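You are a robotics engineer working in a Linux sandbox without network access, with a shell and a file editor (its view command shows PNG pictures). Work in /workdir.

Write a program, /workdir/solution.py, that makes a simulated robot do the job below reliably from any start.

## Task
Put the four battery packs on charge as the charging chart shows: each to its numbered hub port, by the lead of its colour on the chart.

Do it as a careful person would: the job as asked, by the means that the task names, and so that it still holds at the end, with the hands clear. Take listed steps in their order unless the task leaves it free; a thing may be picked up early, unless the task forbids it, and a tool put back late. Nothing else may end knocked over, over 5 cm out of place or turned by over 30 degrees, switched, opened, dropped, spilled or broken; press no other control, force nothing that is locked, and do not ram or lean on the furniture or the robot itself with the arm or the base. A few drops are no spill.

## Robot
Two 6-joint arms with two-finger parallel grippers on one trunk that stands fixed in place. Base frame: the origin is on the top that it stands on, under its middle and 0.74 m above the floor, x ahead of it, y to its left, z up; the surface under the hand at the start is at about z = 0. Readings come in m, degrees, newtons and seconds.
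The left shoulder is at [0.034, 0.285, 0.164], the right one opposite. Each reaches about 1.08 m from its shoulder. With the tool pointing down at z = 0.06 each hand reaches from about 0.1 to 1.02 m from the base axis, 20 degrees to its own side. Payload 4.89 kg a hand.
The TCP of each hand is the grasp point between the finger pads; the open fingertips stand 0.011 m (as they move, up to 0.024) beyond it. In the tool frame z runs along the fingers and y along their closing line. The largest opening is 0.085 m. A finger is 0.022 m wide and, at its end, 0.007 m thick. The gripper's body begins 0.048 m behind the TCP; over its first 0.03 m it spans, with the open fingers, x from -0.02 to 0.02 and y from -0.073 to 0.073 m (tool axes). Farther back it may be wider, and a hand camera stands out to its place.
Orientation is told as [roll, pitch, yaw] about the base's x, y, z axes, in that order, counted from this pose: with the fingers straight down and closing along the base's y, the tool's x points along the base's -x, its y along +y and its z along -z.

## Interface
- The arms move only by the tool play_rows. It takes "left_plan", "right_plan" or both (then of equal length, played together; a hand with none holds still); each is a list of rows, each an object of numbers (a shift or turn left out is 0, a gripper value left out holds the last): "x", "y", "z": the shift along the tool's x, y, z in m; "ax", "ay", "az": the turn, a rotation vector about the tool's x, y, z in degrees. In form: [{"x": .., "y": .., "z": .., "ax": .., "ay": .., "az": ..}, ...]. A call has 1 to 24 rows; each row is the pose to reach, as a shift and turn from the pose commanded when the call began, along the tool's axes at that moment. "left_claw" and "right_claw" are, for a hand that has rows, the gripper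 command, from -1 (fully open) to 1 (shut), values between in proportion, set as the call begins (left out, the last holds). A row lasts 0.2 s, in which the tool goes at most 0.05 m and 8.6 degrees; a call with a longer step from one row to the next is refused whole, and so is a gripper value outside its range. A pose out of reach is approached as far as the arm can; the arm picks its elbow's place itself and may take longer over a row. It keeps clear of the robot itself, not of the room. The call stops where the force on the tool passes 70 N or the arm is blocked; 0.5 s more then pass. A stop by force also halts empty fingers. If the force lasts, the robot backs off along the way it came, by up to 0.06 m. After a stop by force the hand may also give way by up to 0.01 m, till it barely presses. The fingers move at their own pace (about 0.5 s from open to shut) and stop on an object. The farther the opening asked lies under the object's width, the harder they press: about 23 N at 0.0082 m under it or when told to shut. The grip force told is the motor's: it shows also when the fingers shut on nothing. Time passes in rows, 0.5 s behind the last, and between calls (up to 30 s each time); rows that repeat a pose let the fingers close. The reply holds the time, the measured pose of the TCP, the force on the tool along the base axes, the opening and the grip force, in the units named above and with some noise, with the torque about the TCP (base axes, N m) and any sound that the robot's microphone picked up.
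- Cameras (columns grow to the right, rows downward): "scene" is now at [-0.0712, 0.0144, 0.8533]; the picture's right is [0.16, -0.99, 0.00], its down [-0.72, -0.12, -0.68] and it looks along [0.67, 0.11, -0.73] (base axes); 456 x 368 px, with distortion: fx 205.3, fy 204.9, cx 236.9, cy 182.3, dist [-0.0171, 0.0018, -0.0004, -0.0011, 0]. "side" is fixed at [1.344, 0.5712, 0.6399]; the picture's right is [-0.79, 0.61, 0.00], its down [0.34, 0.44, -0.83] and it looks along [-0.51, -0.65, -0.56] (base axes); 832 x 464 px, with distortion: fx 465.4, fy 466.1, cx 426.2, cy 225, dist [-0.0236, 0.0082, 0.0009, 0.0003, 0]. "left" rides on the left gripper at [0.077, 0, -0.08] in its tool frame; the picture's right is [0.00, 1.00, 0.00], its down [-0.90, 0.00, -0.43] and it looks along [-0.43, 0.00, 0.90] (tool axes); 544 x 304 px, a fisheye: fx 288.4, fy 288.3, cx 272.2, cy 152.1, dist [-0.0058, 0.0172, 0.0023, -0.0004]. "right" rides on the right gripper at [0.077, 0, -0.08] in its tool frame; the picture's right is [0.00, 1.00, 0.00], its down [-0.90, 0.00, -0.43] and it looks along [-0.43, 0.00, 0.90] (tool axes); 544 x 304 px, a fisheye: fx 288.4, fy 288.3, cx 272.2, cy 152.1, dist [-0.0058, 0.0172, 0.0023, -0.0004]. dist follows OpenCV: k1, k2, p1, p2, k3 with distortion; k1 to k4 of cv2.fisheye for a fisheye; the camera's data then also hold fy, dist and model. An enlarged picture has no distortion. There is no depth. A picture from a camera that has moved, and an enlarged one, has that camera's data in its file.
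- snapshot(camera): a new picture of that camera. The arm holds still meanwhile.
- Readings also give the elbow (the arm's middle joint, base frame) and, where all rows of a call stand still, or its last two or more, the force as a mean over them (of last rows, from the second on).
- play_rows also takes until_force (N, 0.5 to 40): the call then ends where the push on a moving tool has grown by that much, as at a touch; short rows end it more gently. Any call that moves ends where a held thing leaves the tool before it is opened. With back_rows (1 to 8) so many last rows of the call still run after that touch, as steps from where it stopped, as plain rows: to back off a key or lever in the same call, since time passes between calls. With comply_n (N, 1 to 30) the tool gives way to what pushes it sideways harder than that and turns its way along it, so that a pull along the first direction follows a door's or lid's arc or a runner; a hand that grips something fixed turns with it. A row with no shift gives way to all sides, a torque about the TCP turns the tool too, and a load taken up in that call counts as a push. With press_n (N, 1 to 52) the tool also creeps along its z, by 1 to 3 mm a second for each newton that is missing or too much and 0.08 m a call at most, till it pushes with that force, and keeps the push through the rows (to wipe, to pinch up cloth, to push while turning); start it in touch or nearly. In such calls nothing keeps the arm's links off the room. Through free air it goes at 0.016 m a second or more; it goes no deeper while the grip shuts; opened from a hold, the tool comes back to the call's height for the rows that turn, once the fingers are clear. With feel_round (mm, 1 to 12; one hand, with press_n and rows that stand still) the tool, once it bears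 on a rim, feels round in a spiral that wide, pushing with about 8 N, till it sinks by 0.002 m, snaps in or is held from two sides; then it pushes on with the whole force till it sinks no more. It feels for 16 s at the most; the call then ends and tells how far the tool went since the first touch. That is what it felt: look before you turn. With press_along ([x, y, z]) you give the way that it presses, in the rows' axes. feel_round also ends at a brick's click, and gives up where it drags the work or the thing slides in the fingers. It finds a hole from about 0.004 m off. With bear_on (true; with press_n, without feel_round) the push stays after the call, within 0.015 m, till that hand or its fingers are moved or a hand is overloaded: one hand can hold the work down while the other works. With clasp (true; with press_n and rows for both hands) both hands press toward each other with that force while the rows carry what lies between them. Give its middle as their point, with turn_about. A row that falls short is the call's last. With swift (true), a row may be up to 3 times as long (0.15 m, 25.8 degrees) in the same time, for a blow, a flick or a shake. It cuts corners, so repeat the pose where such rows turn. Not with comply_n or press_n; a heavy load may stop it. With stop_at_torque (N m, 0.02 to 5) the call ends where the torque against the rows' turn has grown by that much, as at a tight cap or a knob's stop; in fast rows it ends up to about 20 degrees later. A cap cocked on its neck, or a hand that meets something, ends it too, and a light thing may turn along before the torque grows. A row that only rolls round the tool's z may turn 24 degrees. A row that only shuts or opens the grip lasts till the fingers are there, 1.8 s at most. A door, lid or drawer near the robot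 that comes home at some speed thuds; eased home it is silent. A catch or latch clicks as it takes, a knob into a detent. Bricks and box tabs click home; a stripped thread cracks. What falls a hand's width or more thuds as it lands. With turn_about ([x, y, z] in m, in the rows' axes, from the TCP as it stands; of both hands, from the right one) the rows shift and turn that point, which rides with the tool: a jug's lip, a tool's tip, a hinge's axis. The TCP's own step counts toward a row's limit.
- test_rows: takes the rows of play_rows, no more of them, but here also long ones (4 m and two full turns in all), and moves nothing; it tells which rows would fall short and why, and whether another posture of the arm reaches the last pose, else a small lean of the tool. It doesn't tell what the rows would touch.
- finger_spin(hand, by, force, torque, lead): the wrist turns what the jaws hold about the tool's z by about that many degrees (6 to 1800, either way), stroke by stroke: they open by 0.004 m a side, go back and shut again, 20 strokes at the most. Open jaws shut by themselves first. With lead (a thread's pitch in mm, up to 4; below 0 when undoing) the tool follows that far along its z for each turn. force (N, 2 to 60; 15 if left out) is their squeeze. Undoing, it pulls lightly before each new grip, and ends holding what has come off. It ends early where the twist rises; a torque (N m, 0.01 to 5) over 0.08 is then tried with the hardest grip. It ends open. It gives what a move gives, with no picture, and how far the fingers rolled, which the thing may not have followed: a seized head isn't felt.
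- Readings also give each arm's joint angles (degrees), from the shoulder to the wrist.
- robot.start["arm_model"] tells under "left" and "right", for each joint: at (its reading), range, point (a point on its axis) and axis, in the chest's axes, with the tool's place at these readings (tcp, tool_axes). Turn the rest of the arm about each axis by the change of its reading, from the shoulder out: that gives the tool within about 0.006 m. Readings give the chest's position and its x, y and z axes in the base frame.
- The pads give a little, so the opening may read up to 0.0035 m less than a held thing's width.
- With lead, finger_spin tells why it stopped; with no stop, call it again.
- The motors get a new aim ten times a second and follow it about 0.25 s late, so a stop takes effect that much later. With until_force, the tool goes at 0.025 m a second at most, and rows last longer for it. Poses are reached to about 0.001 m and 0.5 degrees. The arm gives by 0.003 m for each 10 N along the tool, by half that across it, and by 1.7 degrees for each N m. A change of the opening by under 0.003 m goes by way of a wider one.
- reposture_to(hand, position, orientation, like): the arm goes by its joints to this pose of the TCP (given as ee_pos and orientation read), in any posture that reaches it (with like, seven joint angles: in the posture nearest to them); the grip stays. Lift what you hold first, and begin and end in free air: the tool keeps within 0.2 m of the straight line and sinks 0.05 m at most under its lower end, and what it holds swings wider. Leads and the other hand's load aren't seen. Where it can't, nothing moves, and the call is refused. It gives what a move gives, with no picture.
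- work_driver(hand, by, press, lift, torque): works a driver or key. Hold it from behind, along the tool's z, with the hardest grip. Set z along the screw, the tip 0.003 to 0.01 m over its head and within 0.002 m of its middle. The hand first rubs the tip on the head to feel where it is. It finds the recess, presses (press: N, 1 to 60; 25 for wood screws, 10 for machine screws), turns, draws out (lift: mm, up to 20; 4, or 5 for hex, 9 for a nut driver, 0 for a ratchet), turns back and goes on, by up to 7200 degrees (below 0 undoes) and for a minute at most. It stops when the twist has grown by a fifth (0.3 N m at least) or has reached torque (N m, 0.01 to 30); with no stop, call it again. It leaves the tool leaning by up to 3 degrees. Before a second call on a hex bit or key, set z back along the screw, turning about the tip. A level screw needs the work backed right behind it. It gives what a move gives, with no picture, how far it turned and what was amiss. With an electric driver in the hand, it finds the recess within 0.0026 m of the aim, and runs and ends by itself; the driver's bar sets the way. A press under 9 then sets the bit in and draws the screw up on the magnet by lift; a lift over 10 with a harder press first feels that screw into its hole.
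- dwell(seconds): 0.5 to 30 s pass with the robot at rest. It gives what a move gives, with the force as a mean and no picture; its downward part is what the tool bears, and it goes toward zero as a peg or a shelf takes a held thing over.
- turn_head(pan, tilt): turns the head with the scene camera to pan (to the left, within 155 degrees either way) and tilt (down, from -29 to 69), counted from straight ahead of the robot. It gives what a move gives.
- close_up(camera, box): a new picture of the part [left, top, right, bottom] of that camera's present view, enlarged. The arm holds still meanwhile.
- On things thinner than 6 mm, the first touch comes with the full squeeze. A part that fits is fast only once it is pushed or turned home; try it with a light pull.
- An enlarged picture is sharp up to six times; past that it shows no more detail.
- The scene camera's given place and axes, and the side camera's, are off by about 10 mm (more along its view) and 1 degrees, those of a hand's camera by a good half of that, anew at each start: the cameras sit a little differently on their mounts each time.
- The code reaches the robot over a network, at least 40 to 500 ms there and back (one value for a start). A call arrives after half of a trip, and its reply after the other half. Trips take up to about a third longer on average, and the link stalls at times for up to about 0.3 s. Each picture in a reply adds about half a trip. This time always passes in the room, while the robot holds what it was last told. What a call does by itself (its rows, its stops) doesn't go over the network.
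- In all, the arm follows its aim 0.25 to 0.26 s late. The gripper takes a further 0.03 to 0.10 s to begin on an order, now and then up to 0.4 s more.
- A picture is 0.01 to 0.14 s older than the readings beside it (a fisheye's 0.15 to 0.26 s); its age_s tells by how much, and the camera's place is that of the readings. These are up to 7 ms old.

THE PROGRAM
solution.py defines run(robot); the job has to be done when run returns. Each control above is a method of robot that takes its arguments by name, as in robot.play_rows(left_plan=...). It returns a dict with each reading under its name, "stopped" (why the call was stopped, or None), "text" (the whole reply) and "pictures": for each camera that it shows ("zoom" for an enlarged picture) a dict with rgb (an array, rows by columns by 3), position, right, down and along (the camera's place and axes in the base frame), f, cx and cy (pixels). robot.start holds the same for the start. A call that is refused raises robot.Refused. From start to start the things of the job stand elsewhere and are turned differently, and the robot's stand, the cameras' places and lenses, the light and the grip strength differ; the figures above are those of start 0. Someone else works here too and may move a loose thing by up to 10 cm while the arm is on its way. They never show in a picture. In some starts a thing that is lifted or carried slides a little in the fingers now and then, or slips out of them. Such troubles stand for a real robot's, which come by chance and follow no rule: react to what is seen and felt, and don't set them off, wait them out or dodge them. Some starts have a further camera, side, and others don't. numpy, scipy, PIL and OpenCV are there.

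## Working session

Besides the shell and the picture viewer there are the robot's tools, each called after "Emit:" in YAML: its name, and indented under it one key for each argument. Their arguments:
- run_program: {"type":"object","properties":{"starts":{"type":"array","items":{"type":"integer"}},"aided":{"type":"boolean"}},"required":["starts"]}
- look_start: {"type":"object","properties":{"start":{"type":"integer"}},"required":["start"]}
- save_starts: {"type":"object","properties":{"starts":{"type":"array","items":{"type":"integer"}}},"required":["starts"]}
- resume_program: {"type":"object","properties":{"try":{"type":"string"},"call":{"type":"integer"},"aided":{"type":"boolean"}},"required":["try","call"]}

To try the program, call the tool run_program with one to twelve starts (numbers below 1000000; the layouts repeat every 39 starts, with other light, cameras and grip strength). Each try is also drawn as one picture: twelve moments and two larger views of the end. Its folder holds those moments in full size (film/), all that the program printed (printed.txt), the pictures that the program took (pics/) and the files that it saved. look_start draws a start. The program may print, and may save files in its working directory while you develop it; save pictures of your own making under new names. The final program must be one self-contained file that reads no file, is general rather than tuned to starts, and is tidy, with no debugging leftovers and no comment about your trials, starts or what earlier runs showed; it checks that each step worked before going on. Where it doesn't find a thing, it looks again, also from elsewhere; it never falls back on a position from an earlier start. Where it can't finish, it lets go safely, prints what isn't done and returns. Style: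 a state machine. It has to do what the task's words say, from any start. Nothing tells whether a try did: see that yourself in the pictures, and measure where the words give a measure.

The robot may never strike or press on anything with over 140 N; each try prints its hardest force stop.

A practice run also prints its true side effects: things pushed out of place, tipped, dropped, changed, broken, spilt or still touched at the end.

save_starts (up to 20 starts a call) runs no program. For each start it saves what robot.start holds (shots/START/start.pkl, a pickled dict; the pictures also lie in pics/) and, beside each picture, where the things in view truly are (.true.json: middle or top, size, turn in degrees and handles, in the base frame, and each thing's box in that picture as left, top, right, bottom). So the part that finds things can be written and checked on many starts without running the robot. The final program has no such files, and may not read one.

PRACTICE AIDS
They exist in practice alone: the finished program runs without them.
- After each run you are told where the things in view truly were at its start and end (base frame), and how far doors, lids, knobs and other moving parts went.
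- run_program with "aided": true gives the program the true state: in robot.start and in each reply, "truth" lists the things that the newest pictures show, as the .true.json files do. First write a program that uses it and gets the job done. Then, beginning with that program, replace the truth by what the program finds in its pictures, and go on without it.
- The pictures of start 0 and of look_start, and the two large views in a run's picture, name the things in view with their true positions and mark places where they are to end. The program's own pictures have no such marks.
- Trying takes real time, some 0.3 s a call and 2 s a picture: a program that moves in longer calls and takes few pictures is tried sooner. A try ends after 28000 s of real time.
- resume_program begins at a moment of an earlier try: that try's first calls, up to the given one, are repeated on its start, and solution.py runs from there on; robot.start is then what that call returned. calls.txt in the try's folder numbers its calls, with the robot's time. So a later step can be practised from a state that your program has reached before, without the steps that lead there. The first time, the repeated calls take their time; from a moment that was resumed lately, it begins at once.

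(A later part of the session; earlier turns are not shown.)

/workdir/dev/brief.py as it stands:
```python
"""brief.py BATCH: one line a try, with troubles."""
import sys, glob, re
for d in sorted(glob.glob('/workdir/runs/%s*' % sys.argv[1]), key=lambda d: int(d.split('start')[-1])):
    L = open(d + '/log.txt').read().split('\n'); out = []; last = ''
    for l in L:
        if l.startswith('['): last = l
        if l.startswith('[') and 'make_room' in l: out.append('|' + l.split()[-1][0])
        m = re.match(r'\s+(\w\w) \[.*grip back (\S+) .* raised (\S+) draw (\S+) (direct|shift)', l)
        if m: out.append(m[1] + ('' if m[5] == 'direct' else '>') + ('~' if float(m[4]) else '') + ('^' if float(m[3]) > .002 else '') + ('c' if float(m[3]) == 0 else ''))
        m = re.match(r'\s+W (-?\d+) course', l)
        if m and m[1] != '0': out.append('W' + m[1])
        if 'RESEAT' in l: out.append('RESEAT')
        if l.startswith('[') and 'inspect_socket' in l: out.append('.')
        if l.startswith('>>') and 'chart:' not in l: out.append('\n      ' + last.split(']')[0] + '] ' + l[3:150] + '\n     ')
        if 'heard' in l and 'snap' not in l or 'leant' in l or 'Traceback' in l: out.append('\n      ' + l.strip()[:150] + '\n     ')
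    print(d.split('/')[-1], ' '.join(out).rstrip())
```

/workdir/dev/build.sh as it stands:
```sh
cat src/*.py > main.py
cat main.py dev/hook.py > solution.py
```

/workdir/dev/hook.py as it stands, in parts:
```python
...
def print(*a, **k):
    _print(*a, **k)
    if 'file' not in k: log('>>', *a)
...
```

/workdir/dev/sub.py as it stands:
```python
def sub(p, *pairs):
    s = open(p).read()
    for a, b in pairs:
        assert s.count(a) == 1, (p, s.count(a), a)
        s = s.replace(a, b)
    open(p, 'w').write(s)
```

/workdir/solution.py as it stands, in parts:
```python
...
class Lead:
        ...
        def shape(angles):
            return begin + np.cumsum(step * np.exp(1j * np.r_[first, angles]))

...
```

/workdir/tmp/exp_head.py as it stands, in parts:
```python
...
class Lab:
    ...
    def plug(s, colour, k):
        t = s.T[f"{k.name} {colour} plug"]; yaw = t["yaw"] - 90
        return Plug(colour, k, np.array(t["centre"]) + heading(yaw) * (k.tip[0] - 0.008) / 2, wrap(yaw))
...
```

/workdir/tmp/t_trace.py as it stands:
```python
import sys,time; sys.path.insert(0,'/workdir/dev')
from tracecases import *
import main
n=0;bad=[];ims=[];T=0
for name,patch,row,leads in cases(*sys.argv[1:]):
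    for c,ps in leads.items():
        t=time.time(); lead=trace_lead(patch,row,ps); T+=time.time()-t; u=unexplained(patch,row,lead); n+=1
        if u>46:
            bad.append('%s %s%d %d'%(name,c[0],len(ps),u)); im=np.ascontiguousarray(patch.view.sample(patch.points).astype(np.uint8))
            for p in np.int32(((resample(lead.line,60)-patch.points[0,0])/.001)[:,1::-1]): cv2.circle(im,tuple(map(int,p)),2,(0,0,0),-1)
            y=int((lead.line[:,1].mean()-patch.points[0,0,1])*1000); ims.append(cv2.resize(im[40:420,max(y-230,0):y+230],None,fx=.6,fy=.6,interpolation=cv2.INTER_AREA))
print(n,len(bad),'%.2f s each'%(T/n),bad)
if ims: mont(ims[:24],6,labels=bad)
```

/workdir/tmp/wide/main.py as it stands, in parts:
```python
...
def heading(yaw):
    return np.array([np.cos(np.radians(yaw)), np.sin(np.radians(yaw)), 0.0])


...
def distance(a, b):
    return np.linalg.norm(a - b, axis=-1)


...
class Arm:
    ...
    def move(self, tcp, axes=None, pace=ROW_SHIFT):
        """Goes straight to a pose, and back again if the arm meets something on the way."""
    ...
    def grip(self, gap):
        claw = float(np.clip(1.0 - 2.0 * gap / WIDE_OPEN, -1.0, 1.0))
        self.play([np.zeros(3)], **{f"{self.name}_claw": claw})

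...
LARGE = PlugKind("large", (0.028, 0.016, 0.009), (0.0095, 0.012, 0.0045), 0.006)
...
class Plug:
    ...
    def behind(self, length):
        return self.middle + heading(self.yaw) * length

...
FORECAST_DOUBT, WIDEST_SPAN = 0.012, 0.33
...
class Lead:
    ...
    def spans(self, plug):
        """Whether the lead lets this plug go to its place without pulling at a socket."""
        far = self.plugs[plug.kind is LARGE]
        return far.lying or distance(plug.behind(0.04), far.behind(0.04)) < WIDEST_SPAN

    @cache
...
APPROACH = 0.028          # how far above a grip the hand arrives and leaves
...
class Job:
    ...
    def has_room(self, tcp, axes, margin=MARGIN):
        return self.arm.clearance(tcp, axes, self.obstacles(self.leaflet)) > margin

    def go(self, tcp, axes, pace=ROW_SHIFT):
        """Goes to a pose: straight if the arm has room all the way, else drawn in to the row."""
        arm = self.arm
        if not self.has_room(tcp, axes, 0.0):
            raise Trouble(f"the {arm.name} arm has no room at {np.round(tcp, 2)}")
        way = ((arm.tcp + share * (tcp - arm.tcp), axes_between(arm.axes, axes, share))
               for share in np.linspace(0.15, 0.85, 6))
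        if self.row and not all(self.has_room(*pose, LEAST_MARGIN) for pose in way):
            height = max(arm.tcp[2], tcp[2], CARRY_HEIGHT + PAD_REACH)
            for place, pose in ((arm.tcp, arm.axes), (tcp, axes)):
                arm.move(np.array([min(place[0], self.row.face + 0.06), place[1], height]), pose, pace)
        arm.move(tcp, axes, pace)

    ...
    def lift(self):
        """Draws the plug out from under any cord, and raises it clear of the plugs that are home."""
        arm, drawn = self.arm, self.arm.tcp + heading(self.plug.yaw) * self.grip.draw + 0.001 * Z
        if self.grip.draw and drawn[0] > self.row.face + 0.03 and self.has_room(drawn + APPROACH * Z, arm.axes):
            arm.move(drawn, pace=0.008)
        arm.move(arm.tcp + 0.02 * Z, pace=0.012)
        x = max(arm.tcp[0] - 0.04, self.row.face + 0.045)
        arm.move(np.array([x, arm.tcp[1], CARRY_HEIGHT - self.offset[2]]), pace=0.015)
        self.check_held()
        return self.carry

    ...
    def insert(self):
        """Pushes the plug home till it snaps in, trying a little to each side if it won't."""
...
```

```bash
cd /workdir && python - <<'E'
import sys; sys.path.insert(0,'dev')
from sub import sub
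sub('src/e_leads.py',
('''        """Whether the lead lets this plug go to its place without pulling at a socket."""
        far = self.plugs[plug.kind is LARGE]
        return far.lying or distance(plug.behind(0.04), far.behind(0.04)) < WIDEST_SPAN
''','''        """Whether the lead lets this plug go to its place without pulling any harder at a socket."""
        near, far = self.plugs if plug.kind is LARGE else self.plugs[::-1]
        now, then = (distance(end.behind(0.04), far.behind(0.04)) for end in (near, plug))
        return far.lying or then < max(now, WIDEST_SPAN)
'''))
sub('src/f_job.py',
('''        arm, drawn = self.arm, self.arm.tcp + heading(self.plug.yaw) * self.grip.draw + 0.001 * Z
        if self.grip.draw and drawn[0] > self.row.face + 0.03 and self.has_room(drawn + APPROACH * Z, arm.axes):
            arm.move(drawn, pace=0.008)
''','''        arm = self.arm
        for draw in np.arange(self.grip.draw, 0.0, -0.006):
            drawn = arm.tcp + heading(self.plug.yaw) * draw + 0.001 * Z
            if drawn[0] > self.row.face + 0.03 and all(self.has_room(drawn + up * Z, arm.axes) for up in (0, APPROACH)):
                arm.move(drawn, pace=0.008)
                break
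'''),
('''"""Draws the plug out from under any cord, and raises it clear of the plugs that are home."""''',
 '''"""Draws the plug out from under any cord as far as there is room, and raises it clear of the other plugs."""'''))
E
sh dev/build.sh; python -m pyflakes main.py 2>/dev/null; awk 'length>120' main.py | head; python -c "import main"; diff old/main_034.py main.py | grep -c '^[<>]'; cp main.py old/main_041.py
python -c "print([l+39*8 for l in (8,14,28,30,31,33,3,12,19,21)])"
```

```text
43
[320, 326, 340, 342, 343, 345, 315, 324, 331, 333]
```

Emit:
run_program:
  starts: [598,637,320,326,340,342,343,345,315,324,331,333]

```text
start 598: the program ran to its end; ended at 1297 s after 762 calls; force stops 0; side effects: none; picture: runs/041_start598/film.png
truly, at the start (base frame, m): green lead middle [0.984, -0.049, 0.003]; large green plug middle [0.847, -0.05, 0.005], turned 117.0 degrees; small green plug middle [0.902, -0.16, 0.004], turned 117.0 degrees; red lead middle [0.925, -0.336, 0.002]; large red plug middle [0.811, -0.258, 0.005], turned 82.0 degrees; small red plug middle [0.794, -0.381, 0.004], turned 82.0 degrees; yellow lead middle [0.998, 0.18, 0.003]; large yellow plug middle [0.9, 0.076, 0.005], turned 112.0 degrees; small yellow plug middle [0.864, 0.204, 0.004], turned 107.0 degrees; blue lead middle [0.955, 0.038, 0.003]; large blue plug middle [0.817, 0.03, 0.005], turned 66.0 degrees; small blue plug middle [0.867, 0.144, 0.004], turned 67.0 degrees; battery pack middle [0.66, -0.25, 0.028], turned 90.0 degrees; battery pack middle [0.66, -0.36, 0.028], turned 90.0 degrees; battery pack middle [0.66, 0.26, 0.028], turned 90.0 degrees; battery pack middle [0.66, 0.15, 0.028], turned 90.0 degrees
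truly, at the end (base frame, m): green lead middle [0.853, -0.22, 0.012]; large green plug middle [0.744, -0.104, 0.028], turned 90.0 degrees; small green plug middle [0.744, -0.359, 0.028], turned 90.0 degrees; red lead middle [0.855, -0.163, 0.014]; large red plug middle [0.744, -0.032, 0.028], turned 90.0 degrees; small red plug middle [0.744, -0.25, 0.028], turned 90.0 degrees; yellow lead middle [0.859, 0.045, 0.013]; large yellow plug middle [0.744, -0.068, 0.028], turned 90.0 degrees; small yellow plug middle [0.744, 0.15, 0.028], turned 90.0 degrees; blue lead middle [0.86, 0.148, 0.014]; large blue plug middle [0.744, 0.04, 0.028], turned 90.0 degrees; small blue plug middle [0.744, 0.26, 0.028], turned 90.0 degrees; battery pack middle [0.66, 0.26, 0.028], turned 90.0 degrees; battery pack middle [0.659, -0.25, 0.028], turned 90.0 degrees; battery pack middle [0.66, -0.36, 0.028], turned 90.0 degrees; charging chart middle [0.461, -0.05, 0.133], turned 90.0 degrees
truly, parts that move: brown snack box left back ear turns from 90 (shut) to 0 (open) degrees: 0 at the start, 0 to 0 on the way, 0 at the end; brown snack box left side turns from 90 (shut) to 0 (open) degrees: 0 at the start, 0 to 0 on the way, 0 at the end; brown snack box left front ear turns from 90 (shut) to 0 (open) degrees: -0 at the start, -0 to -0 on the way, -0 at the end
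chart: pack A by the green lead to port 2, pack B by the red lead to port 4, pack C by the yellow lead to port 3, pack D by the blue lead to port 6
all packs are on charge as the chart shows

start 637: the program ran to its end; ended at 1022 s after 754 calls; force stops 0; side effects: none; picture: runs/041_start637/film.png
truly, at the start (base frame, m): green lead middle [0.984, -0.049, 0.003]; large green plug middle [0.847, -0.05, 0.005], turned 117.0 degrees; small green plug middle [0.902, -0.16, 0.004], turned 117.0 degrees; red lead middle [0.925, -0.336, 0.002]; large red plug middle [0.811, -0.258, 0.005], turned 82.0 degrees; small red plug middle [0.794, -0.381, 0.004], turned 82.0 degrees; yellow lead middle [0.998, 0.18, 0.003]; large yellow plug middle [0.9, 0.076, 0.005], turned 112.0 degrees; small yellow plug middle [0.864, 0.204, 0.004], turned 107.0 degrees; blue lead middle [0.955, 0.038, 0.003]; large blue plug middle [0.817, 0.03, 0.005], turned 66.0 degrees; small blue plug middle [0.867, 0.144, 0.004], turned 67.0 degrees; charging chart middle [0.461, -0.05, 0.133], turned 90.0 degrees; battery pack middle [0.66, -0.25, 0.028], turned 90.0 degrees; battery pack middle [0.66, -0.36, 0.028], turned 90.0 degrees; battery pack middle [0.66, 0.26, 0.028], turned 90.0 degrees
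truly, at the end (base frame, m): green lead middle [0.852, -0.221, 0.013]; large green plug middle [0.744, -0.104, 0.028], turned 90.0 degrees; small green plug middle [0.744, -0.36, 0.028], turned 90.0 degrees; red lead middle [0.855, -0.163, 0.014]; large red plug middle [0.744, -0.032, 0.028], turned 90.0 degrees; small red plug middle [0.744, -0.25, 0.028], turned 90.0 degrees; yellow lead middle [0.859, 0.045, 0.013]; large yellow plug middle [0.744, -0.068, 0.028], turned 90.0 degrees; small yellow plug middle [0.744, 0.15, 0.028], turned 90.0 degrees; blue lead middle [0.859, 0.148, 0.014]; large blue plug middle [0.744, 0.04, 0.028], turned 90.0 degrees; small blue plug middle [0.744, 0.26, 0.028], turned 90.0 degrees; battery pack middle [0.66, 0.26, 0.028], turned 90.0 degrees; battery pack middle [0.659, -0.25, 0.028], turned 90.0 degrees; battery pack middle [0.659, -0.36, 0.028], turned 90.0 degrees; charging chart middle [0.461, -0.05, 0.133], turned 90.0 degrees
truly, parts that move: brown snack box left back ear turns from 90 (shut) to 0 (open) degrees: 0 at the start, 0 to 0 on the way, 0 at the end; brown snack box left side turns from 90 (shut) to 0 (open) degrees: 0 at the start, 0 to 0 on the way, 0 at the end
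chart: pack A by the green lead to port 2, pack B by the red lead to port 4, pack C by the yellow lead to port 3, pack D by the blue lead to port 6
all packs are on charge as the chart shows

start 320: the program ran to its end; ended at 954 s after 658 calls; force stops 0; side effects: none; picture: runs/041_start320/film.png
truly, at the start (base frame, m): green lead middle [0.995, -0.171, 0.003]; large green plug middle [0.872, -0.107, 0.005], turned 89.0 degrees; small green plug middle [0.871, -0.231, 0.004], turned 89.0 degrees; red lead middle [1.039, -0.368, 0.0]; large red plug middle [0.921, -0.296, 0.005], turned 85.0 degrees; small red plug middle [0.911, -0.42, 0.004], turned 85.0 degrees; yellow lead middle [0.903, 0.249, 0.002]; large yellow plug middle [0.782, 0.181, 0.005], turned 93.0 degrees; small yellow plug middle [0.776, 0.305, 0.004], turned 93.0 degrees; blue lead middle [1.003, -0.116, 0.002]; large blue plug middle [0.876, -0.171, 0.005], turned 87.0 degrees; small blue plug middle [0.884, -0.048, 0.004], turned 87.0 degrees; charging chart middle [0.479, -0.089, 0.133], turned 90.0 degrees; battery pack middle [0.66, 0.1, 0.028], turned 90.0 degrees; battery pack middle [0.66, 0.21, 0.028], turned 90.0 degrees; battery pack middle [0.66, -0.3, 0.028], turned 90.0 degrees
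truly, at the end (base frame, m): green lead middle [0.849, -0.263, 0.013]; large green plug middle [0.744, -0.154, 0.028], turned 90.0 degrees; small green plug middle [0.744, -0.41, 0.028], turned 90.0 degrees; red lead middle [0.854, -0.216, 0.014]; large red plug middle [0.744, -0.082, 0.028], turned 90.0 degrees; small red plug middle [0.744, -0.299, 0.028], turned 90.0 degrees; yellow lead middle [0.856, 0.009, 0.011]; large yellow plug middle [0.744, -0.118, 0.028], turned 90.0 degrees; small yellow plug middle [0.744, 0.101, 0.028], turned 90.0 degrees; blue lead middle [0.855, 0.079, 0.015]; large blue plug middle [0.744, -0.01, 0.028], turned 90.0 degrees; small blue plug middle [0.744, 0.21, 0.028], turned 90.0 degrees; charging chart middle [0.479, -0.089, 0.133], turned 90.0 degrees; battery pack middle [0.66, -0.3, 0.028], turned 90.0 degrees; battery pack middle [0.66, 0.21, 0.028], turned 90.0 degrees; battery pack middle [0.66, -0.41, 0.028], turned 90.0 degrees
truly, parts that move: brown snack box left back ear turns from 90 (shut) to 0 (open) degrees: 0 at the start, 0 to 0 on the way, 0 at the end; brown snack box left side turns from 90 (shut) to 0 (open) degrees: 0 at the start, 0 to 0 on the way, 0 at the end; brown snack box left front ear turns from 90 (shut) to 0 (open) degrees: -0 at the start, -0 to -0 on the way, -0 at the end
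chart: pack A by the green lead to port 2, pack B by the red lead to port 4, pack C by the yellow lead to port 3, pack D by the blue lead to port 6
all packs are on charge as the chart shows

start 326: the program ran to its end; ended at 970 s after 661 calls; force stops 0; side effects: none; picture: runs/041_start326/film.png
truly, at the start (base frame, m): green lead middle [0.977, -0.077, 0.003]; large green plug middle [0.841, -0.049, 0.005], turned 104.0 degrees; small green plug middle [0.873, -0.168, 0.005], turned 109.0 degrees; red lead middle [0.922, -0.415, 0.002]; large red plug middle [0.797, -0.355, 0.005], turned 91.0 degrees; small red plug middle [0.8, -0.479, 0.004], turned 91.0 degrees; yellow lead middle [0.942, 0.328, 0.002]; large yellow plug middle [0.827, 0.252, 0.005], turned 97.0 degrees; small yellow plug middle [0.813, 0.375, 0.004], turned 97.0 degrees; blue lead middle [0.954, -0.101, 0.004]; large blue plug middle [0.818, -0.124, 0.005], turned 73.0 degrees; small blue plug middle [0.854, -0.004, 0.005], turned 72.0 degrees; charging chart middle [0.468, -0.033, 0.133], turned 90.0 degrees; battery pack middle [0.66, -0.25, 0.028], turned 90.0 degrees; battery pack middle [0.66, 0.26, 0.028], turned 90.0 degrees; battery pack middle [0.66, 0.15, 0.028], turned 90.0 degrees
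truly, at the end (base frame, m): green lead middle [0.854, -0.231, 0.012]; large green plug middle [0.744, -0.104, 0.028], turned 90.0 degrees; small green plug middle [0.744, -0.36, 0.028], turned 90.0 degrees; red lead middle [0.86, -0.141, 0.013]; large red plug middle [0.744, -0.032, 0.028], turned 90.0 degrees; small red plug middle [0.744, -0.25, 0.028], turned 90.0 degrees; yellow lead middle [0.86, 0.041, 0.014]; large yellow plug middle [0.744, -0.068, 0.028], turned 90.0 degrees; small yellow plug middle [0.744, 0.151, 0.028], turned 90.0 degrees; blue lead middle [0.859, 0.148, 0.013]; large blue plug middle [0.744, 0.04, 0.029], turned 90.0 degrees; small blue plug middle [0.744, 0.26, 0.028], turned 90.0 degrees; battery pack middle [0.659, -0.25, 0.028], turned 90.0 degrees; battery pack middle [0.66, 0.26, 0.028], turned 90.0 degrees; battery pack middle [0.659, -0.36, 0.028], turned 90.0 degrees; battery pack middle [0.66, 0.15, 0.028], turned 90.0 degrees
truly, parts that move: brown snack box left back ear turns from 90 (shut) to 0 (open) degrees: 0 at the start, 0 to 0 on the way, 0 at the end; brown snack box left side turns from 90 (shut) to 0 (open) degrees: 0 at the start, 0 to 0 on the way, 0 at the end
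chart: pack A by the green lead to port 2, pack B by the red lead to port 4, pack C by the yellow lead to port 3, pack D by the blue lead to port 6
all packs are on charge as the chart shows

start 340: the program ran to its end; ended at 918 s after 694 calls; force stops 0; side effects: none; picture: runs/041_start340/film.png
truly, at the start (base frame, m): green lead middle [0.969, -0.127, 0.003]; large green plug middle [0.835, -0.093, 0.005], turned 104.0 degrees; small green plug middle [0.86, -0.212, 0.004], turned 106.0 degrees; red lead middle [0.956, -0.409, 0.002]; large red plug middle [0.838, -0.336, 0.005], turned 85.0 degrees; small red plug middle [0.828, -0.46, 0.004], turned 85.0 degrees; yellow lead middle [0.933, 0.274, 0.002]; large yellow plug middle [0.847, 0.165, 0.005], turned 115.0 degrees; small yellow plug middle [0.796, 0.278, 0.004], turned 115.0 degrees; blue lead middle [0.911, -0.018, 0.003]; large blue plug middle [0.777, -0.036, 0.005], turned 74.0 degrees; small blue plug middle [0.812, 0.082, 0.004], turned 71.0 degrees; battery pack middle [0.66, -0.3, 0.028], turned 90.0 degrees; battery pack middle [0.66, -0.41, 0.028], turned 90.0 degrees; charging chart middle [0.477, -0.065, 0.133], turned 90.0 degrees; battery pack middle [0.66, 0.21, 0.028], turned 90.0 degrees
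truly, at the end (base frame, m): green lead middle [0.852, -0.269, 0.014]; large green plug middle [0.744, -0.154, 0.028], turned 90.0 degrees; small green plug middle [0.744, -0.41, 0.028], turned 90.0 degrees; red lead middle [0.854, -0.214, 0.012]; large red plug middle [0.744, -0.082, 0.028], turned 90.0 degrees; small red plug middle [0.744, -0.3, 0.028], turned 90.0 degrees; yellow lead middle [0.856, 0.008, 0.015]; large yellow plug middle [0.744, -0.118, 0.028], turned 90.0 degrees; small yellow plug middle [0.744, 0.1, 0.028], turned 90.0 degrees; blue lead middle [0.854, 0.078, 0.012]; large blue plug middle [0.744, -0.01, 0.028], turned 90.0 degrees; small blue plug middle [0.744, 0.21, 0.028], turned 90.0 degrees; battery pack middle [0.659, -0.3, 0.028], turned 90.0 degrees; charging chart middle [0.477, -0.065, 0.133], turned 90.0 degrees; battery pack middle [0.66, 0.21, 0.028], turned 90.0 degrees; battery pack middle [0.659, -0.41, 0.028], turned 90.0 degrees
truly, parts that move: brown snack box left back ear turns from 90 (shut) to 0 (open) degrees: 0 at the start, 0 to 0 on the way, 0 at the end; brown snack box left side turns from 90 (shut) to 0 (open) degrees: 0 at the start, 0 to 0 on the way, 0 at the end; brown snack box left front ear turns from 90 (shut) to 0 (open) degrees: -0 at the start, -0 to -0 on the way, -0 at the end
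chart: pack A by the green lead to port 2, pack B by the red lead to port 4, pack C by the yellow lead to port 3, pack D by the blue lead to port 6
all packs are on charge as the chart shows

start 342: the program ran to its end; ended at 847 s after 621 calls; force stops 0; side effects: none; picture: runs/041_start342/film.png
truly, at the start (base frame, m): green lead middle [0.94, -0.049, 0.002]; large green plug middle [0.802, -0.059, 0.005], turned 121.0 degrees; small green plug middle [0.866, -0.165, 0.004], turned 121.0 degrees; red lead middle [1.049, -0.27, -0.002]; large red plug middle [0.912, -0.258, 0.005], turned 112.0 degrees; small red plug middle [0.958, -0.373, 0.004], turned 112.0 degrees; yellow lead middle [0.91, 0.284, 0.003]; large yellow plug middle [0.774, 0.264, 0.005], turned 75.0 degrees; small yellow plug middle [0.812, 0.382, 0.004], turned 71.0 degrees; blue lead middle [0.921, 0.152, 0.003]; large blue plug middle [0.799, 0.073, 0.005], turned 99.0 degrees; small blue plug middle [0.802, 0.195, 0.004], turned 103.0 degrees; battery pack middle [0.66, 0.15, 0.028], turned 90.0 degrees; battery pack middle [0.66, 0.26, 0.028], turned 90.0 degrees; charging chart middle [0.461, -0.05, 0.133], turned 90.0 degrees; battery pack middle [0.66, -0.25, 0.028], turned 90.0 degrees
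truly, at the end (base frame, m): green lead middle [0.854, -0.23, 0.014]; large green plug middle [0.744, -0.104, 0.028], turned 90.0 degrees; small green plug middle [0.744, -0.36, 0.028], turned 90.0 degrees; red lead middle [0.859, -0.145, 0.012]; large red plug middle [0.744, -0.032, 0.028], turned 90.0 degrees; small red plug middle [0.744, -0.25, 0.028], turned 90.0 degrees; yellow lead middle [0.86, 0.042, 0.014]; large yellow plug middle [0.744, -0.068, 0.028], turned 90.0 degrees; small yellow plug middle [0.744, 0.151, 0.028], turned 90.0 degrees; blue lead middle [0.859, 0.153, 0.012]; large blue plug middle [0.744, 0.04, 0.028], turned 90.0 degrees; small blue plug middle [0.744, 0.26, 0.028], turned 90.0 degrees; battery pack middle [0.66, -0.25, 0.028], turned 90.0 degrees; battery pack middle [0.66, 0.26, 0.028], turned 90.0 degrees; battery pack middle [0.659, -0.36, 0.028], turned 90.0 degrees; charging chart middle [0.461, -0.05, 0.133], turned 90.0 degrees
truly, parts that move: brown snack box left back ear turns from 90 (shut) to 0 (open) degrees: 0 at the start, 0 to 0 on the way, 0 at the end; brown snack box left side turns from 90 (shut) to 0 (open) degrees: 0 at the start, 0 to 0 on the way, 0 at the end; brown snack box left front ear turns from 90 (shut) to 0 (open) degrees: -0 at the start, -0 to -0 on the way, -0 at the end
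chart: pack A by the green lead to port 2, pack B by the red lead to port 4, pack C by the yellow lead to port 3, pack D by the blue lead to port 6
all packs are on charge as the chart shows

start 343: the program ran to its end; ended at 930 s after 640 calls; force stops 0; side effects: none; picture: runs/041_start343/film.png
truly, at the start (base frame, m): green lead middle [1.001, -0.101, 0.002]; large green plug middle [0.875, -0.044, 0.005], turned 92.0 degrees; small green plug middle [0.88, -0.168, 0.004], turned 92.0 degrees; red lead middle [0.932, -0.367, 0.002]; large red plug middle [0.806, -0.31, 0.005], turned 93.0 degrees; small red plug middle [0.812, -0.434, 0.004], turned 93.0 degrees; yellow lead middle [0.938, 0.168, 0.003]; large yellow plug middle [0.802, 0.195, 0.005], turned 52.0 degrees; small yellow plug middle [0.879, 0.292, 0.004], turned 52.0 degrees; blue lead middle [0.981, 0.063, 0.003]; large blue plug middle [0.859, -0.003, 0.005], turned 92.0 degrees; small blue plug middle [0.856, 0.12, 0.005], turned 93.0 degrees; battery pack middle [0.66, -0.25, 0.028], turned 90.0 degrees; battery pack middle [0.66, -0.36, 0.028], turned 90.0 degrees; battery pack middle [0.66, 0.26, 0.028], turned 90.0 degrees; battery pack middle [0.66, 0.15, 0.028], turned 90.0 degrees
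truly, at the end (base frame, m): green lead middle [0.852, -0.22, 0.013]; large green plug middle [0.744, -0.104, 0.028], turned 90.0 degrees; small green plug middle [0.744, -0.36, 0.028], turned 90.0 degrees; red lead middle [0.854, -0.163, 0.014]; large red plug middle [0.744, -0.032, 0.028], turned 90.0 degrees; small red plug middle [0.744, -0.25, 0.028], turned 90.0 degrees; yellow lead middle [0.86, 0.041, 0.014]; large yellow plug middle [0.744, -0.068, 0.028], turned 90.0 degrees; small yellow plug middle [0.744, 0.15, 0.028], turned 90.0 degrees; blue lead middle [0.859, 0.152, 0.012]; large blue plug middle [0.744, 0.04, 0.028], turned 90.0 degrees; small blue plug middle [0.744, 0.261, 0.028], turned 90.0 degrees; battery pack middle [0.659, -0.25, 0.028], turned 90.0 degrees; battery pack middle [0.66, 0.26, 0.028], turned 90.0 degrees; battery pack middle [0.66, -0.36, 0.028], turned 90.0 degrees; battery pack middle [0.66, 0.15, 0.028], turned 90.0 degrees
truly, parts that move: brown snack box left back ear turns from 90 (shut) to 0 (open) degrees: 0 at the start, 0 to 0 on the way, 0 at the end; brown snack box left side turns from 90 (shut) to 0 (open) degrees: 0 at the start, 0 to 0 on the way, 0 at the end; brown snack box left front ear turns from 90 (shut) to 0 (open) degrees: -0 at the start, -0 to -0 on the way, -0 at the end
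chart: pack A by the green lead to port 2, pack B by the red lead to port 4, pack C by the yellow lead to port 3, pack D by the blue lead to port 6
all packs are on charge as the chart shows

start 345: the program ran to its end; ended at 966 s after 739 calls; force stops 0; side effects: none; picture: runs/041_start345/film.png
truly, at the start (base frame, m): green lead middle [0.955, -0.034, 0.003]; large green plug middle [0.817, -0.07, 0.005], turned 129.0 degrees; small green plug middle [0.903, -0.155, 0.004], turned 127.0 degrees; red lead middle [0.957, -0.354, 0.002]; large red plug middle [0.834, -0.29, 0.005], turned 89.0 degrees; small red plug middle [0.833, -0.414, 0.004], turned 89.0 degrees; yellow lead middle [0.926, 0.242, 0.002]; large yellow plug middle [0.791, 0.213, 0.005], turned 76.0 degrees; small yellow plug middle [0.822, 0.333, 0.004], turned 76.0 degrees; blue lead middle [0.927, 0.038, 0.003]; large blue plug middle [0.788, 0.057, 0.005], turned 56.0 degrees; small blue plug middle [0.861, 0.157, 0.004], turned 57.0 degrees; charging chart middle [0.468, -0.009, 0.133], turned 91.0 degrees; battery pack middle [0.66, 0.15, 0.028], turned 90.0 degrees; battery pack middle [0.66, 0.26, 0.028], turned 90.0 degrees; battery pack middle [0.66, -0.25, 0.028], turned 90.0 degrees
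truly, at the end (base frame, m): green lead middle [0.853, -0.221, 0.013]; large green plug middle [0.744, -0.104, 0.028], turned 90.0 degrees; small green plug middle [0.744, -0.36, 0.028], turned 90.0 degrees; red lead middle [0.855, -0.162, 0.015]; large red plug middle [0.744, -0.032, 0.028], turned 90.0 degrees; small red plug middle [0.744, -0.25, 0.028], turned 90.0 degrees; yellow lead middle [0.856, 0.058, 0.014]; large yellow plug middle [0.744, -0.068, 0.028], turned 90.0 degrees; small yellow plug middle [0.744, 0.15, 0.028], turned 90.0 degrees; blue lead middle [0.853, 0.128, 0.012]; large blue plug middle [0.744, 0.04, 0.028], turned 90.0 degrees; small blue plug middle [0.744, 0.26, 0.028], turned 90.0 degrees; battery pack middle [0.66, 0.26, 0.028], turned 90.0 degrees; battery pack middle [0.659, -0.25, 0.028], turned 90.0 degrees; battery pack middle [0.659, -0.36, 0.028], turned 90.0 degrees; battery pack middle [0.66, 0.15, 0.028], turned 90.0 degrees
truly, parts that move: brown snack box left back ear turns from 90 (shut) to 0 (open) degrees: 0 at the start, 0 to 0 on the way, 0 at the end; brown snack box left side turns from 90 (shut) to 0 (open) degrees: 0 at the start, 0 to 0 on the way, 0 at the end
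chart: pack A by the green lead to port 2, pack B by the red lead to port 4, pack C by the yellow lead to port 3, pack D by the blue lead to port 6
all packs are on charge as the chart shows

start 315: the program ran to its end; ended at 814 s after 555 calls; force stops 0; side effects: none; picture: runs/041_start315/film.png
truly, at the start (base frame, m): green lead middle [0.95, -0.226, 0.003]; large green plug middle [0.872, -0.113, 0.005], turned 59.0 degrees; small green plug middle [0.813, -0.22, 0.004], turned 62.0 degrees; red lead middle [0.902, -0.339, 0.003]; large red plug middle [0.781, -0.272, 0.005], turned 84.0 degrees; small red plug middle [0.776, -0.394, 0.004], turned 85.0 degrees; yellow lead middle [0.972, 0.249, 0.002]; large yellow plug middle [0.834, 0.249, 0.005], turned 63.0 degrees; small yellow plug middle [0.89, 0.36, 0.004], turned 63.0 degrees; blue lead middle [0.924, -0.029, 0.002]; large blue plug middle [0.786, -0.033, 0.005], turned 65.0 degrees; small blue plug middle [0.839, 0.079, 0.004], turned 65.0 degrees; battery pack middle [0.66, 0.26, 0.028], turned 90.0 degrees; battery pack middle [0.66, 0.15, 0.028], turned 90.0 degrees; battery pack middle [0.66, -0.25, 0.028], turned 90.0 degrees; battery pack middle [0.66, -0.36, 0.028], turned 90.0 degrees
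truly, at the end (base frame, m): green lead middle [0.854, -0.234, 0.012]; large green plug middle [0.744, -0.104, 0.028], turned 90.0 degrees; small green plug middle [0.744, -0.36, 0.028], turned 90.0 degrees; red lead middle [0.86, -0.141, 0.013]; large red plug middle [0.744, -0.032, 0.028], turned 90.0 degrees; small red plug middle [0.744, -0.25, 0.028], turned 90.0 degrees; yellow lead middle [0.859, 0.045, 0.013]; large yellow plug middle [0.744, -0.068, 0.028], turned 90.0 degrees; small yellow plug middle [0.744, 0.15, 0.028], turned 90.0 degrees; blue lead middle [0.859, 0.148, 0.013]; large blue plug middle [0.744, 0.04, 0.028], turned 90.0 degrees; small blue plug middle [0.744, 0.26, 0.028], turned 90.0 degrees; battery pack middle [0.66, 0.26, 0.028], turned 90.0 degrees; battery pack middle [0.66, -0.25, 0.028], turned 90.0 degrees; battery pack middle [0.66, -0.36, 0.028], turned 90.0 degrees; battery pack middle [0.66, 0.15, 0.028], turned 90.0 degrees
truly, parts that move: brown snack box left back ear turns from 90 (shut) to 0 (open) degrees: 0 at the start, 0 to 0 on the way, 0 at the end; brown snack box left side turns from 90 (shut) to 0 (open) degrees: 0 at the start, 0 to 0 on the way, 0 at the end
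chart: pack A by the green lead to port 2, pack B by the red lead to port 4, pack C by the yellow lead to port 3, pack D by the blue lead to port 6
all packs are on charge as the chart shows

start 324: the program ran to its end; ended at 1025 s after 739 calls; force stops 0; side effects: none; picture: runs/041_start324/film.png
truly, at the start (base frame, m): green lead middle [0.99, -0.167, 0.002]; large green plug middle [0.858, -0.126, 0.005], turned 99.0 degrees; small green plug middle [0.878, -0.249, 0.004], turned 100.0 degrees; red lead middle [0.908, -0.364, 0.002]; large red plug middle [0.784, -0.303, 0.005], turned 91.0 degrees; small red plug middle [0.786, -0.427, 0.004], turned 91.0 degrees; yellow lead middle [0.899, 0.231, 0.002]; large yellow plug middle [0.788, 0.149, 0.005], turned 100.0 degrees; small yellow plug middle [0.767, 0.271, 0.004], turned 100.0 degrees; blue lead middle [0.908, -0.098, 0.003]; large blue plug middle [0.777, -0.127, 0.005], turned 78.0 degrees; small blue plug middle [0.801, -0.006, 0.004], turned 75.0 degrees; battery pack middle [0.66, -0.3, 0.028], turned 90.0 degrees; battery pack middle [0.66, -0.41, 0.028], turned 90.0 degrees; charging chart middle [0.467, -0.167, 0.133], turned 90.0 degrees; battery pack middle [0.66, 0.21, 0.028], turned 90.0 degrees
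truly, at the end (base frame, m): green lead middle [0.85, -0.264, 0.014]; large green plug middle [0.744, -0.154, 0.028], turned 90.0 degrees; small green plug middle [0.744, -0.411, 0.028], turned 90.0 degrees; red lead middle [0.854, -0.212, 0.011]; large red plug middle [0.744, -0.082, 0.028], turned 90.0 degrees; small red plug middle [0.744, -0.3, 0.028], turned 90.0 degrees; yellow lead middle [0.859, -0.006, 0.014]; large yellow plug middle [0.744, -0.118, 0.028], turned 90.0 degrees; small yellow plug middle [0.744, 0.1, 0.028], turned 90.0 degrees; blue lead middle [0.859, 0.101, 0.013]; large blue plug middle [0.744, -0.01, 0.028], turned 90.0 degrees; small blue plug middle [0.744, 0.211, 0.028], turned 90.0 degrees; charging chart middle [0.467, -0.167, 0.133], turned 90.0 degrees; battery pack middle [0.66, 0.21, 0.028], turned 90.0 degrees; battery pack middle [0.659, -0.3, 0.028], turned 90.0 degrees; battery pack middle [0.66, -0.41, 0.028], turned 90.0 degrees
truly, parts that move: brown snack box left back ear turns from 90 (shut) to 0 (open) degrees: 0 at the start, 0 to 0 on the way, 0 at the end; brown snack box left side turns from 90 (shut) to 0 (open) degrees: 0 at the start, 0 to 0 on the way, 0 at the end; brown snack box left front ear turns from 90 (shut) to 0 (open) degrees: -0 at the start, -0 to -0 on the way, -0 at the end
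chart: pack A by the green lead to port 2, pack B by the red lead to port 4, pack C by the yellow lead to port 3, pack D by the blue lead to port 6
grasp: the fingers came down on something at the small yellow plug
all packs are on charge as the chart shows

start 331: the program ran to its end; ended at 1018 s after 650 calls; force stops 0; side effects: none; picture: runs/041_start331/film.png
truly, at the start (base frame, m): green lead middle [1.001, -0.114, 0.002]; large green plug middle [0.877, -0.052, 0.005], turned 90.0 degrees; small green plug middle [0.878, -0.176, 0.004], turned 90.0 degrees; red lead middle [0.968, -0.381, 0.002]; large red plug middle [0.858, -0.297, 0.005], turned 79.0 degrees; small red plug middle [0.835, -0.419, 0.004], turned 79.0 degrees; yellow lead middle [0.992, 0.343, 0.002]; large yellow plug middle [0.919, 0.225, 0.005], turned 121.0 degrees; small yellow plug middle [0.855, 0.332, 0.004], turned 121.0 degrees; blue lead middle [0.924, -0.077, 0.002]; large blue plug middle [0.787, -0.062, 0.005], turned 57.0 degrees; small blue plug middle [0.855, 0.042, 0.004], turned 57.0 degrees; battery pack middle [0.66, 0.15, 0.028], turned 90.0 degrees; charging chart middle [0.469, -0.038, 0.133], turned 88.0 degrees; battery pack middle [0.66, 0.26, 0.028], turned 90.0 degrees; battery pack middle [0.66, -0.25, 0.028], turned 90.0 degrees
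truly, at the end (base frame, m): green lead middle [0.843, -0.206, 0.013]; large green plug middle [0.744, -0.104, 0.028], turned 90.0 degrees; small green plug middle [0.744, -0.36, 0.028], turned 90.0 degrees; red lead middle [0.856, -0.16, 0.013]; large red plug middle [0.744, -0.032, 0.028], turned 90.0 degrees; small red plug middle [0.744, -0.25, 0.028], turned 90.0 degrees; yellow lead middle [0.859, 0.041, 0.012]; large yellow plug middle [0.744, -0.068, 0.028], turned 90.0 degrees; small yellow plug middle [0.744, 0.15, 0.028], turned 90.0 degrees; blue lead middle [0.859, 0.148, 0.012]; large blue plug middle [0.744, 0.04, 0.028], turned 90.0 degrees; small blue plug middle [0.744, 0.26, 0.028], turned 90.0 degrees; battery pack middle [0.66, -0.25, 0.028], turned 90.0 degrees; battery pack middle [0.66, 0.26, 0.028], turned 90.0 degrees; battery pack middle [0.66, -0.36, 0.028], turned 90.0 degrees; charging chart middle [0.469, -0.038, 0.133], turned 88.0 degrees
truly, parts that move: brown snack box left back ear turns from 90 (shut) to 0 (open) degrees: 0 at the start, 0 to 0 on the way, 0 at the end; brown snack box left side turns from 90 (shut) to 0 (open) degrees: 0 at the start, 0 to 0 on the way, 0 at the end; brown snack box left front ear turns from 90 (shut) to 0 (open) degrees: -0 at the start, -0 to -0 on the way, -0 at the end
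chart: pack A by the green lead to port 2, pack B by the red lead to port 4, pack C by the yellow lead to port 3, pack D by the blue lead to port 6
all packs are on charge as the chart shows

start 333: the program ran to its end; ended at 808 s after 607 calls; force stops 0; side effects: none; picture: runs/041_start333/film.png
truly, at the start (base frame, m): green lead middle [0.919, -0.053, 0.002]; large green plug middle [0.781, -0.043, 0.005], turned 113.0 degrees; small green plug middle [0.828, -0.157, 0.004], turned 113.0 degrees; red lead middle [0.945, -0.304, 0.002]; large red plug middle [0.813, -0.262, 0.005], turned 99.0 degrees; small red plug middle [0.833, -0.384, 0.004], turned 99.0 degrees; yellow lead middle [0.916, 0.357, 0.002]; large yellow plug middle [0.778, 0.363, 0.005], turned 61.0 degrees; small yellow plug middle [0.839, 0.471, 0.004], turned 61.0 degrees; blue lead middle [0.903, 0.16, 0.002]; large blue plug middle [0.778, 0.1, 0.005], turned 89.0 degrees; small blue plug middle [0.781, 0.224, 0.004], turned 89.0 degrees; battery pack middle [0.66, 0.25, 0.028], turned 90.0 degrees; battery pack middle [0.66, 0.36, 0.028], turned 90.0 degrees; charging chart middle [0.468, 0.125, 0.133], turned 89.0 degrees; battery pack middle [0.66, -0.15, 0.028], turned 90.0 degrees
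truly, at the end (base frame, m): green lead middle [0.854, -0.131, 0.012]; large green plug middle [0.744, -0.004, 0.028], turned 90.0 degrees; small green plug middle [0.744, -0.26, 0.028], turned 90.0 degrees; red lead middle [0.86, -0.041, 0.013]; large red plug middle [0.744, 0.068, 0.028], turned 90.0 degrees; small red plug middle [0.744, -0.15, 0.028], turned 90.0 degrees; yellow lead middle [0.86, 0.139, 0.013]; large yellow plug middle [0.744, 0.032, 0.028], turned 90.0 degrees; small yellow plug middle [0.744, 0.25, 0.028], turned 90.0 degrees; blue lead middle [0.86, 0.251, 0.013]; large blue plug middle [0.744, 0.14, 0.028], turned 90.0 degrees; small blue plug middle [0.744, 0.359, 0.028], turned 90.0 degrees; charging chart middle [0.468, 0.125, 0.133], turned 89.0 degrees; battery pack middle [0.659, -0.26, 0.028], turned 90.0 degrees; battery pack middle [0.66, 0.25, 0.028], turned 90.0 degrees; battery pack middle [0.66, 0.36, 0.028], turned 90.0 degrees
truly, parts that move: brown snack box left side turns from 90 (shut) to 0 (open) degrees: 0 at the start, 0 to 0 on the way, 0 at the end
chart: pack A by the green lead to port 2, pack B by the red lead to port 4, pack C by the yellow lead to port 3, pack D by the blue lead to port 6
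all packs are on charge as the chart shows
```

```bash
cd /workdir && cp main.py solution.py; export OMP_NUM_THREADS=1 OPENBLAS_NUM_THREADS=1; python dev/brief.py 041 | grep -v "all packs"; grep -h "peak MB" runs/041*/log.txt | sort -k3 -n | tail -1
(python tmp/t_trace.py 041_start3[12] 041_start598 041_start637 > tmp/o1.txt; cp tmp/a.png tmp/b.png) & sleep 15; python tmp/t_trace.py 041_start3[34] > tmp/o2.txt; wait; cat tmp/o1.txt tmp/o2.txt; grep -E "tight|MOVE|leant" runs/041*/log.txt | cut -c1-160
```

```text
041_start315 |r gL> bL gS rL rS gL |l yL yS bS . . . . . . |r . . 
041_start320 |r W-1 bS> W-1 rL> W-1 bL> W-1 gL W-1 gS rS |l yL yS bS |r bL rL . . . . . . . |l . 
041_start324 |r W1 |l W1 bS W1 |r W1 bL rL rS gL gS>^ gS>^ gS |l yL yS>c 
      [490 t=690] grasp: the fingers came down on something at the small yellow plug
      yS>c yS . . . . . |r . . . 
041_start326 |r W-1 gS> rL> |l yL> bS |r bL gS gL rL rS |l yL yS . . . . . . |r . . 
041_start331 |r W-1 gL> gS |l bS yL> bL yL yS |r gL rL> rS rL>~c rL . . . . . . |l . . 
041_start333 |r rL> gL gS rL rS |l bL yL yS> yS> bS yS . . . . . . |r . . 
041_start340 |r W2 gL> W1 bL> rL rS |l yL> bS |r gL bL gS |l yL yS . . . . . |r . . . 
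041_start342 |r gL rL rS> rS gS |l bS> yL yS bS bL . . . . . . |r . . 
041_start343 |r gL> gL gS rL rS |l yL> bL> bS yL bL yS . . . . . . |r . . 
041_start345 |r W2 gS W2 gL> W1 |l W1 bS bL> bL |r rL> |l gL> gL yL yS |r rL rS . . . . . . |l . . 
041_start598 |r W2 gL> W1 bL>~c W1 rS> W1 |l W1 yL> W1 bL> bS gL |r gS rL rS |l yS bL yL . . . . . . |r . . 
041_start637 |r W2 gL> W1 bL>~c W1 rS> W1 |l W1 yL> W1 bL> bS gL |r gS rL rS |l yS bL yL . . . . . . |r . . 
peak MB 243 cpu 84.885043824
316 7 0.59 s each ['start324 244 b2 56', 'start324 310 b2 51', 'start324 342 b2 61', 'start324 672 b2 60', 'start637 362 b2 47', 'start637 395 b2 51', 'start637 430 b2 51']
289 3 0.59 s each ['start333 557 b2 46', 'start342 393 g2 50', 'start342 572 b2 55']
```

```bash
cd /workdir && python -c "
import cv2,numpy as np
a=cv2.imread('tmp/a.png');b=cv2.imread('tmp/b.png');w=max(a.shape[1],b.shape[1])
cv2.imwrite('tmp/c.png',cv2.resize(np.vstack([np.pad(x,((0,0),(0,w-x.shape[1]),(0,0))) for x in (b,a)]),None,fx=.75,fy=.75,interpolation=cv2.INTER_AREA))"; cmp solution.py old/main_041.py; python -c "
used=set(range(39))|set(range(100,134))|{135,138,145,147,148,150,154,159,164,169,170,208,209,247,325}|set(range(273,309))
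print([l+39*18 for l in (36,37,38,0,1,2,4,5,6,7,9,13)])"
```

```text
[738, 739, 740, 702, 703, 704, 706, 707, 708, 709, 711, 715]
```

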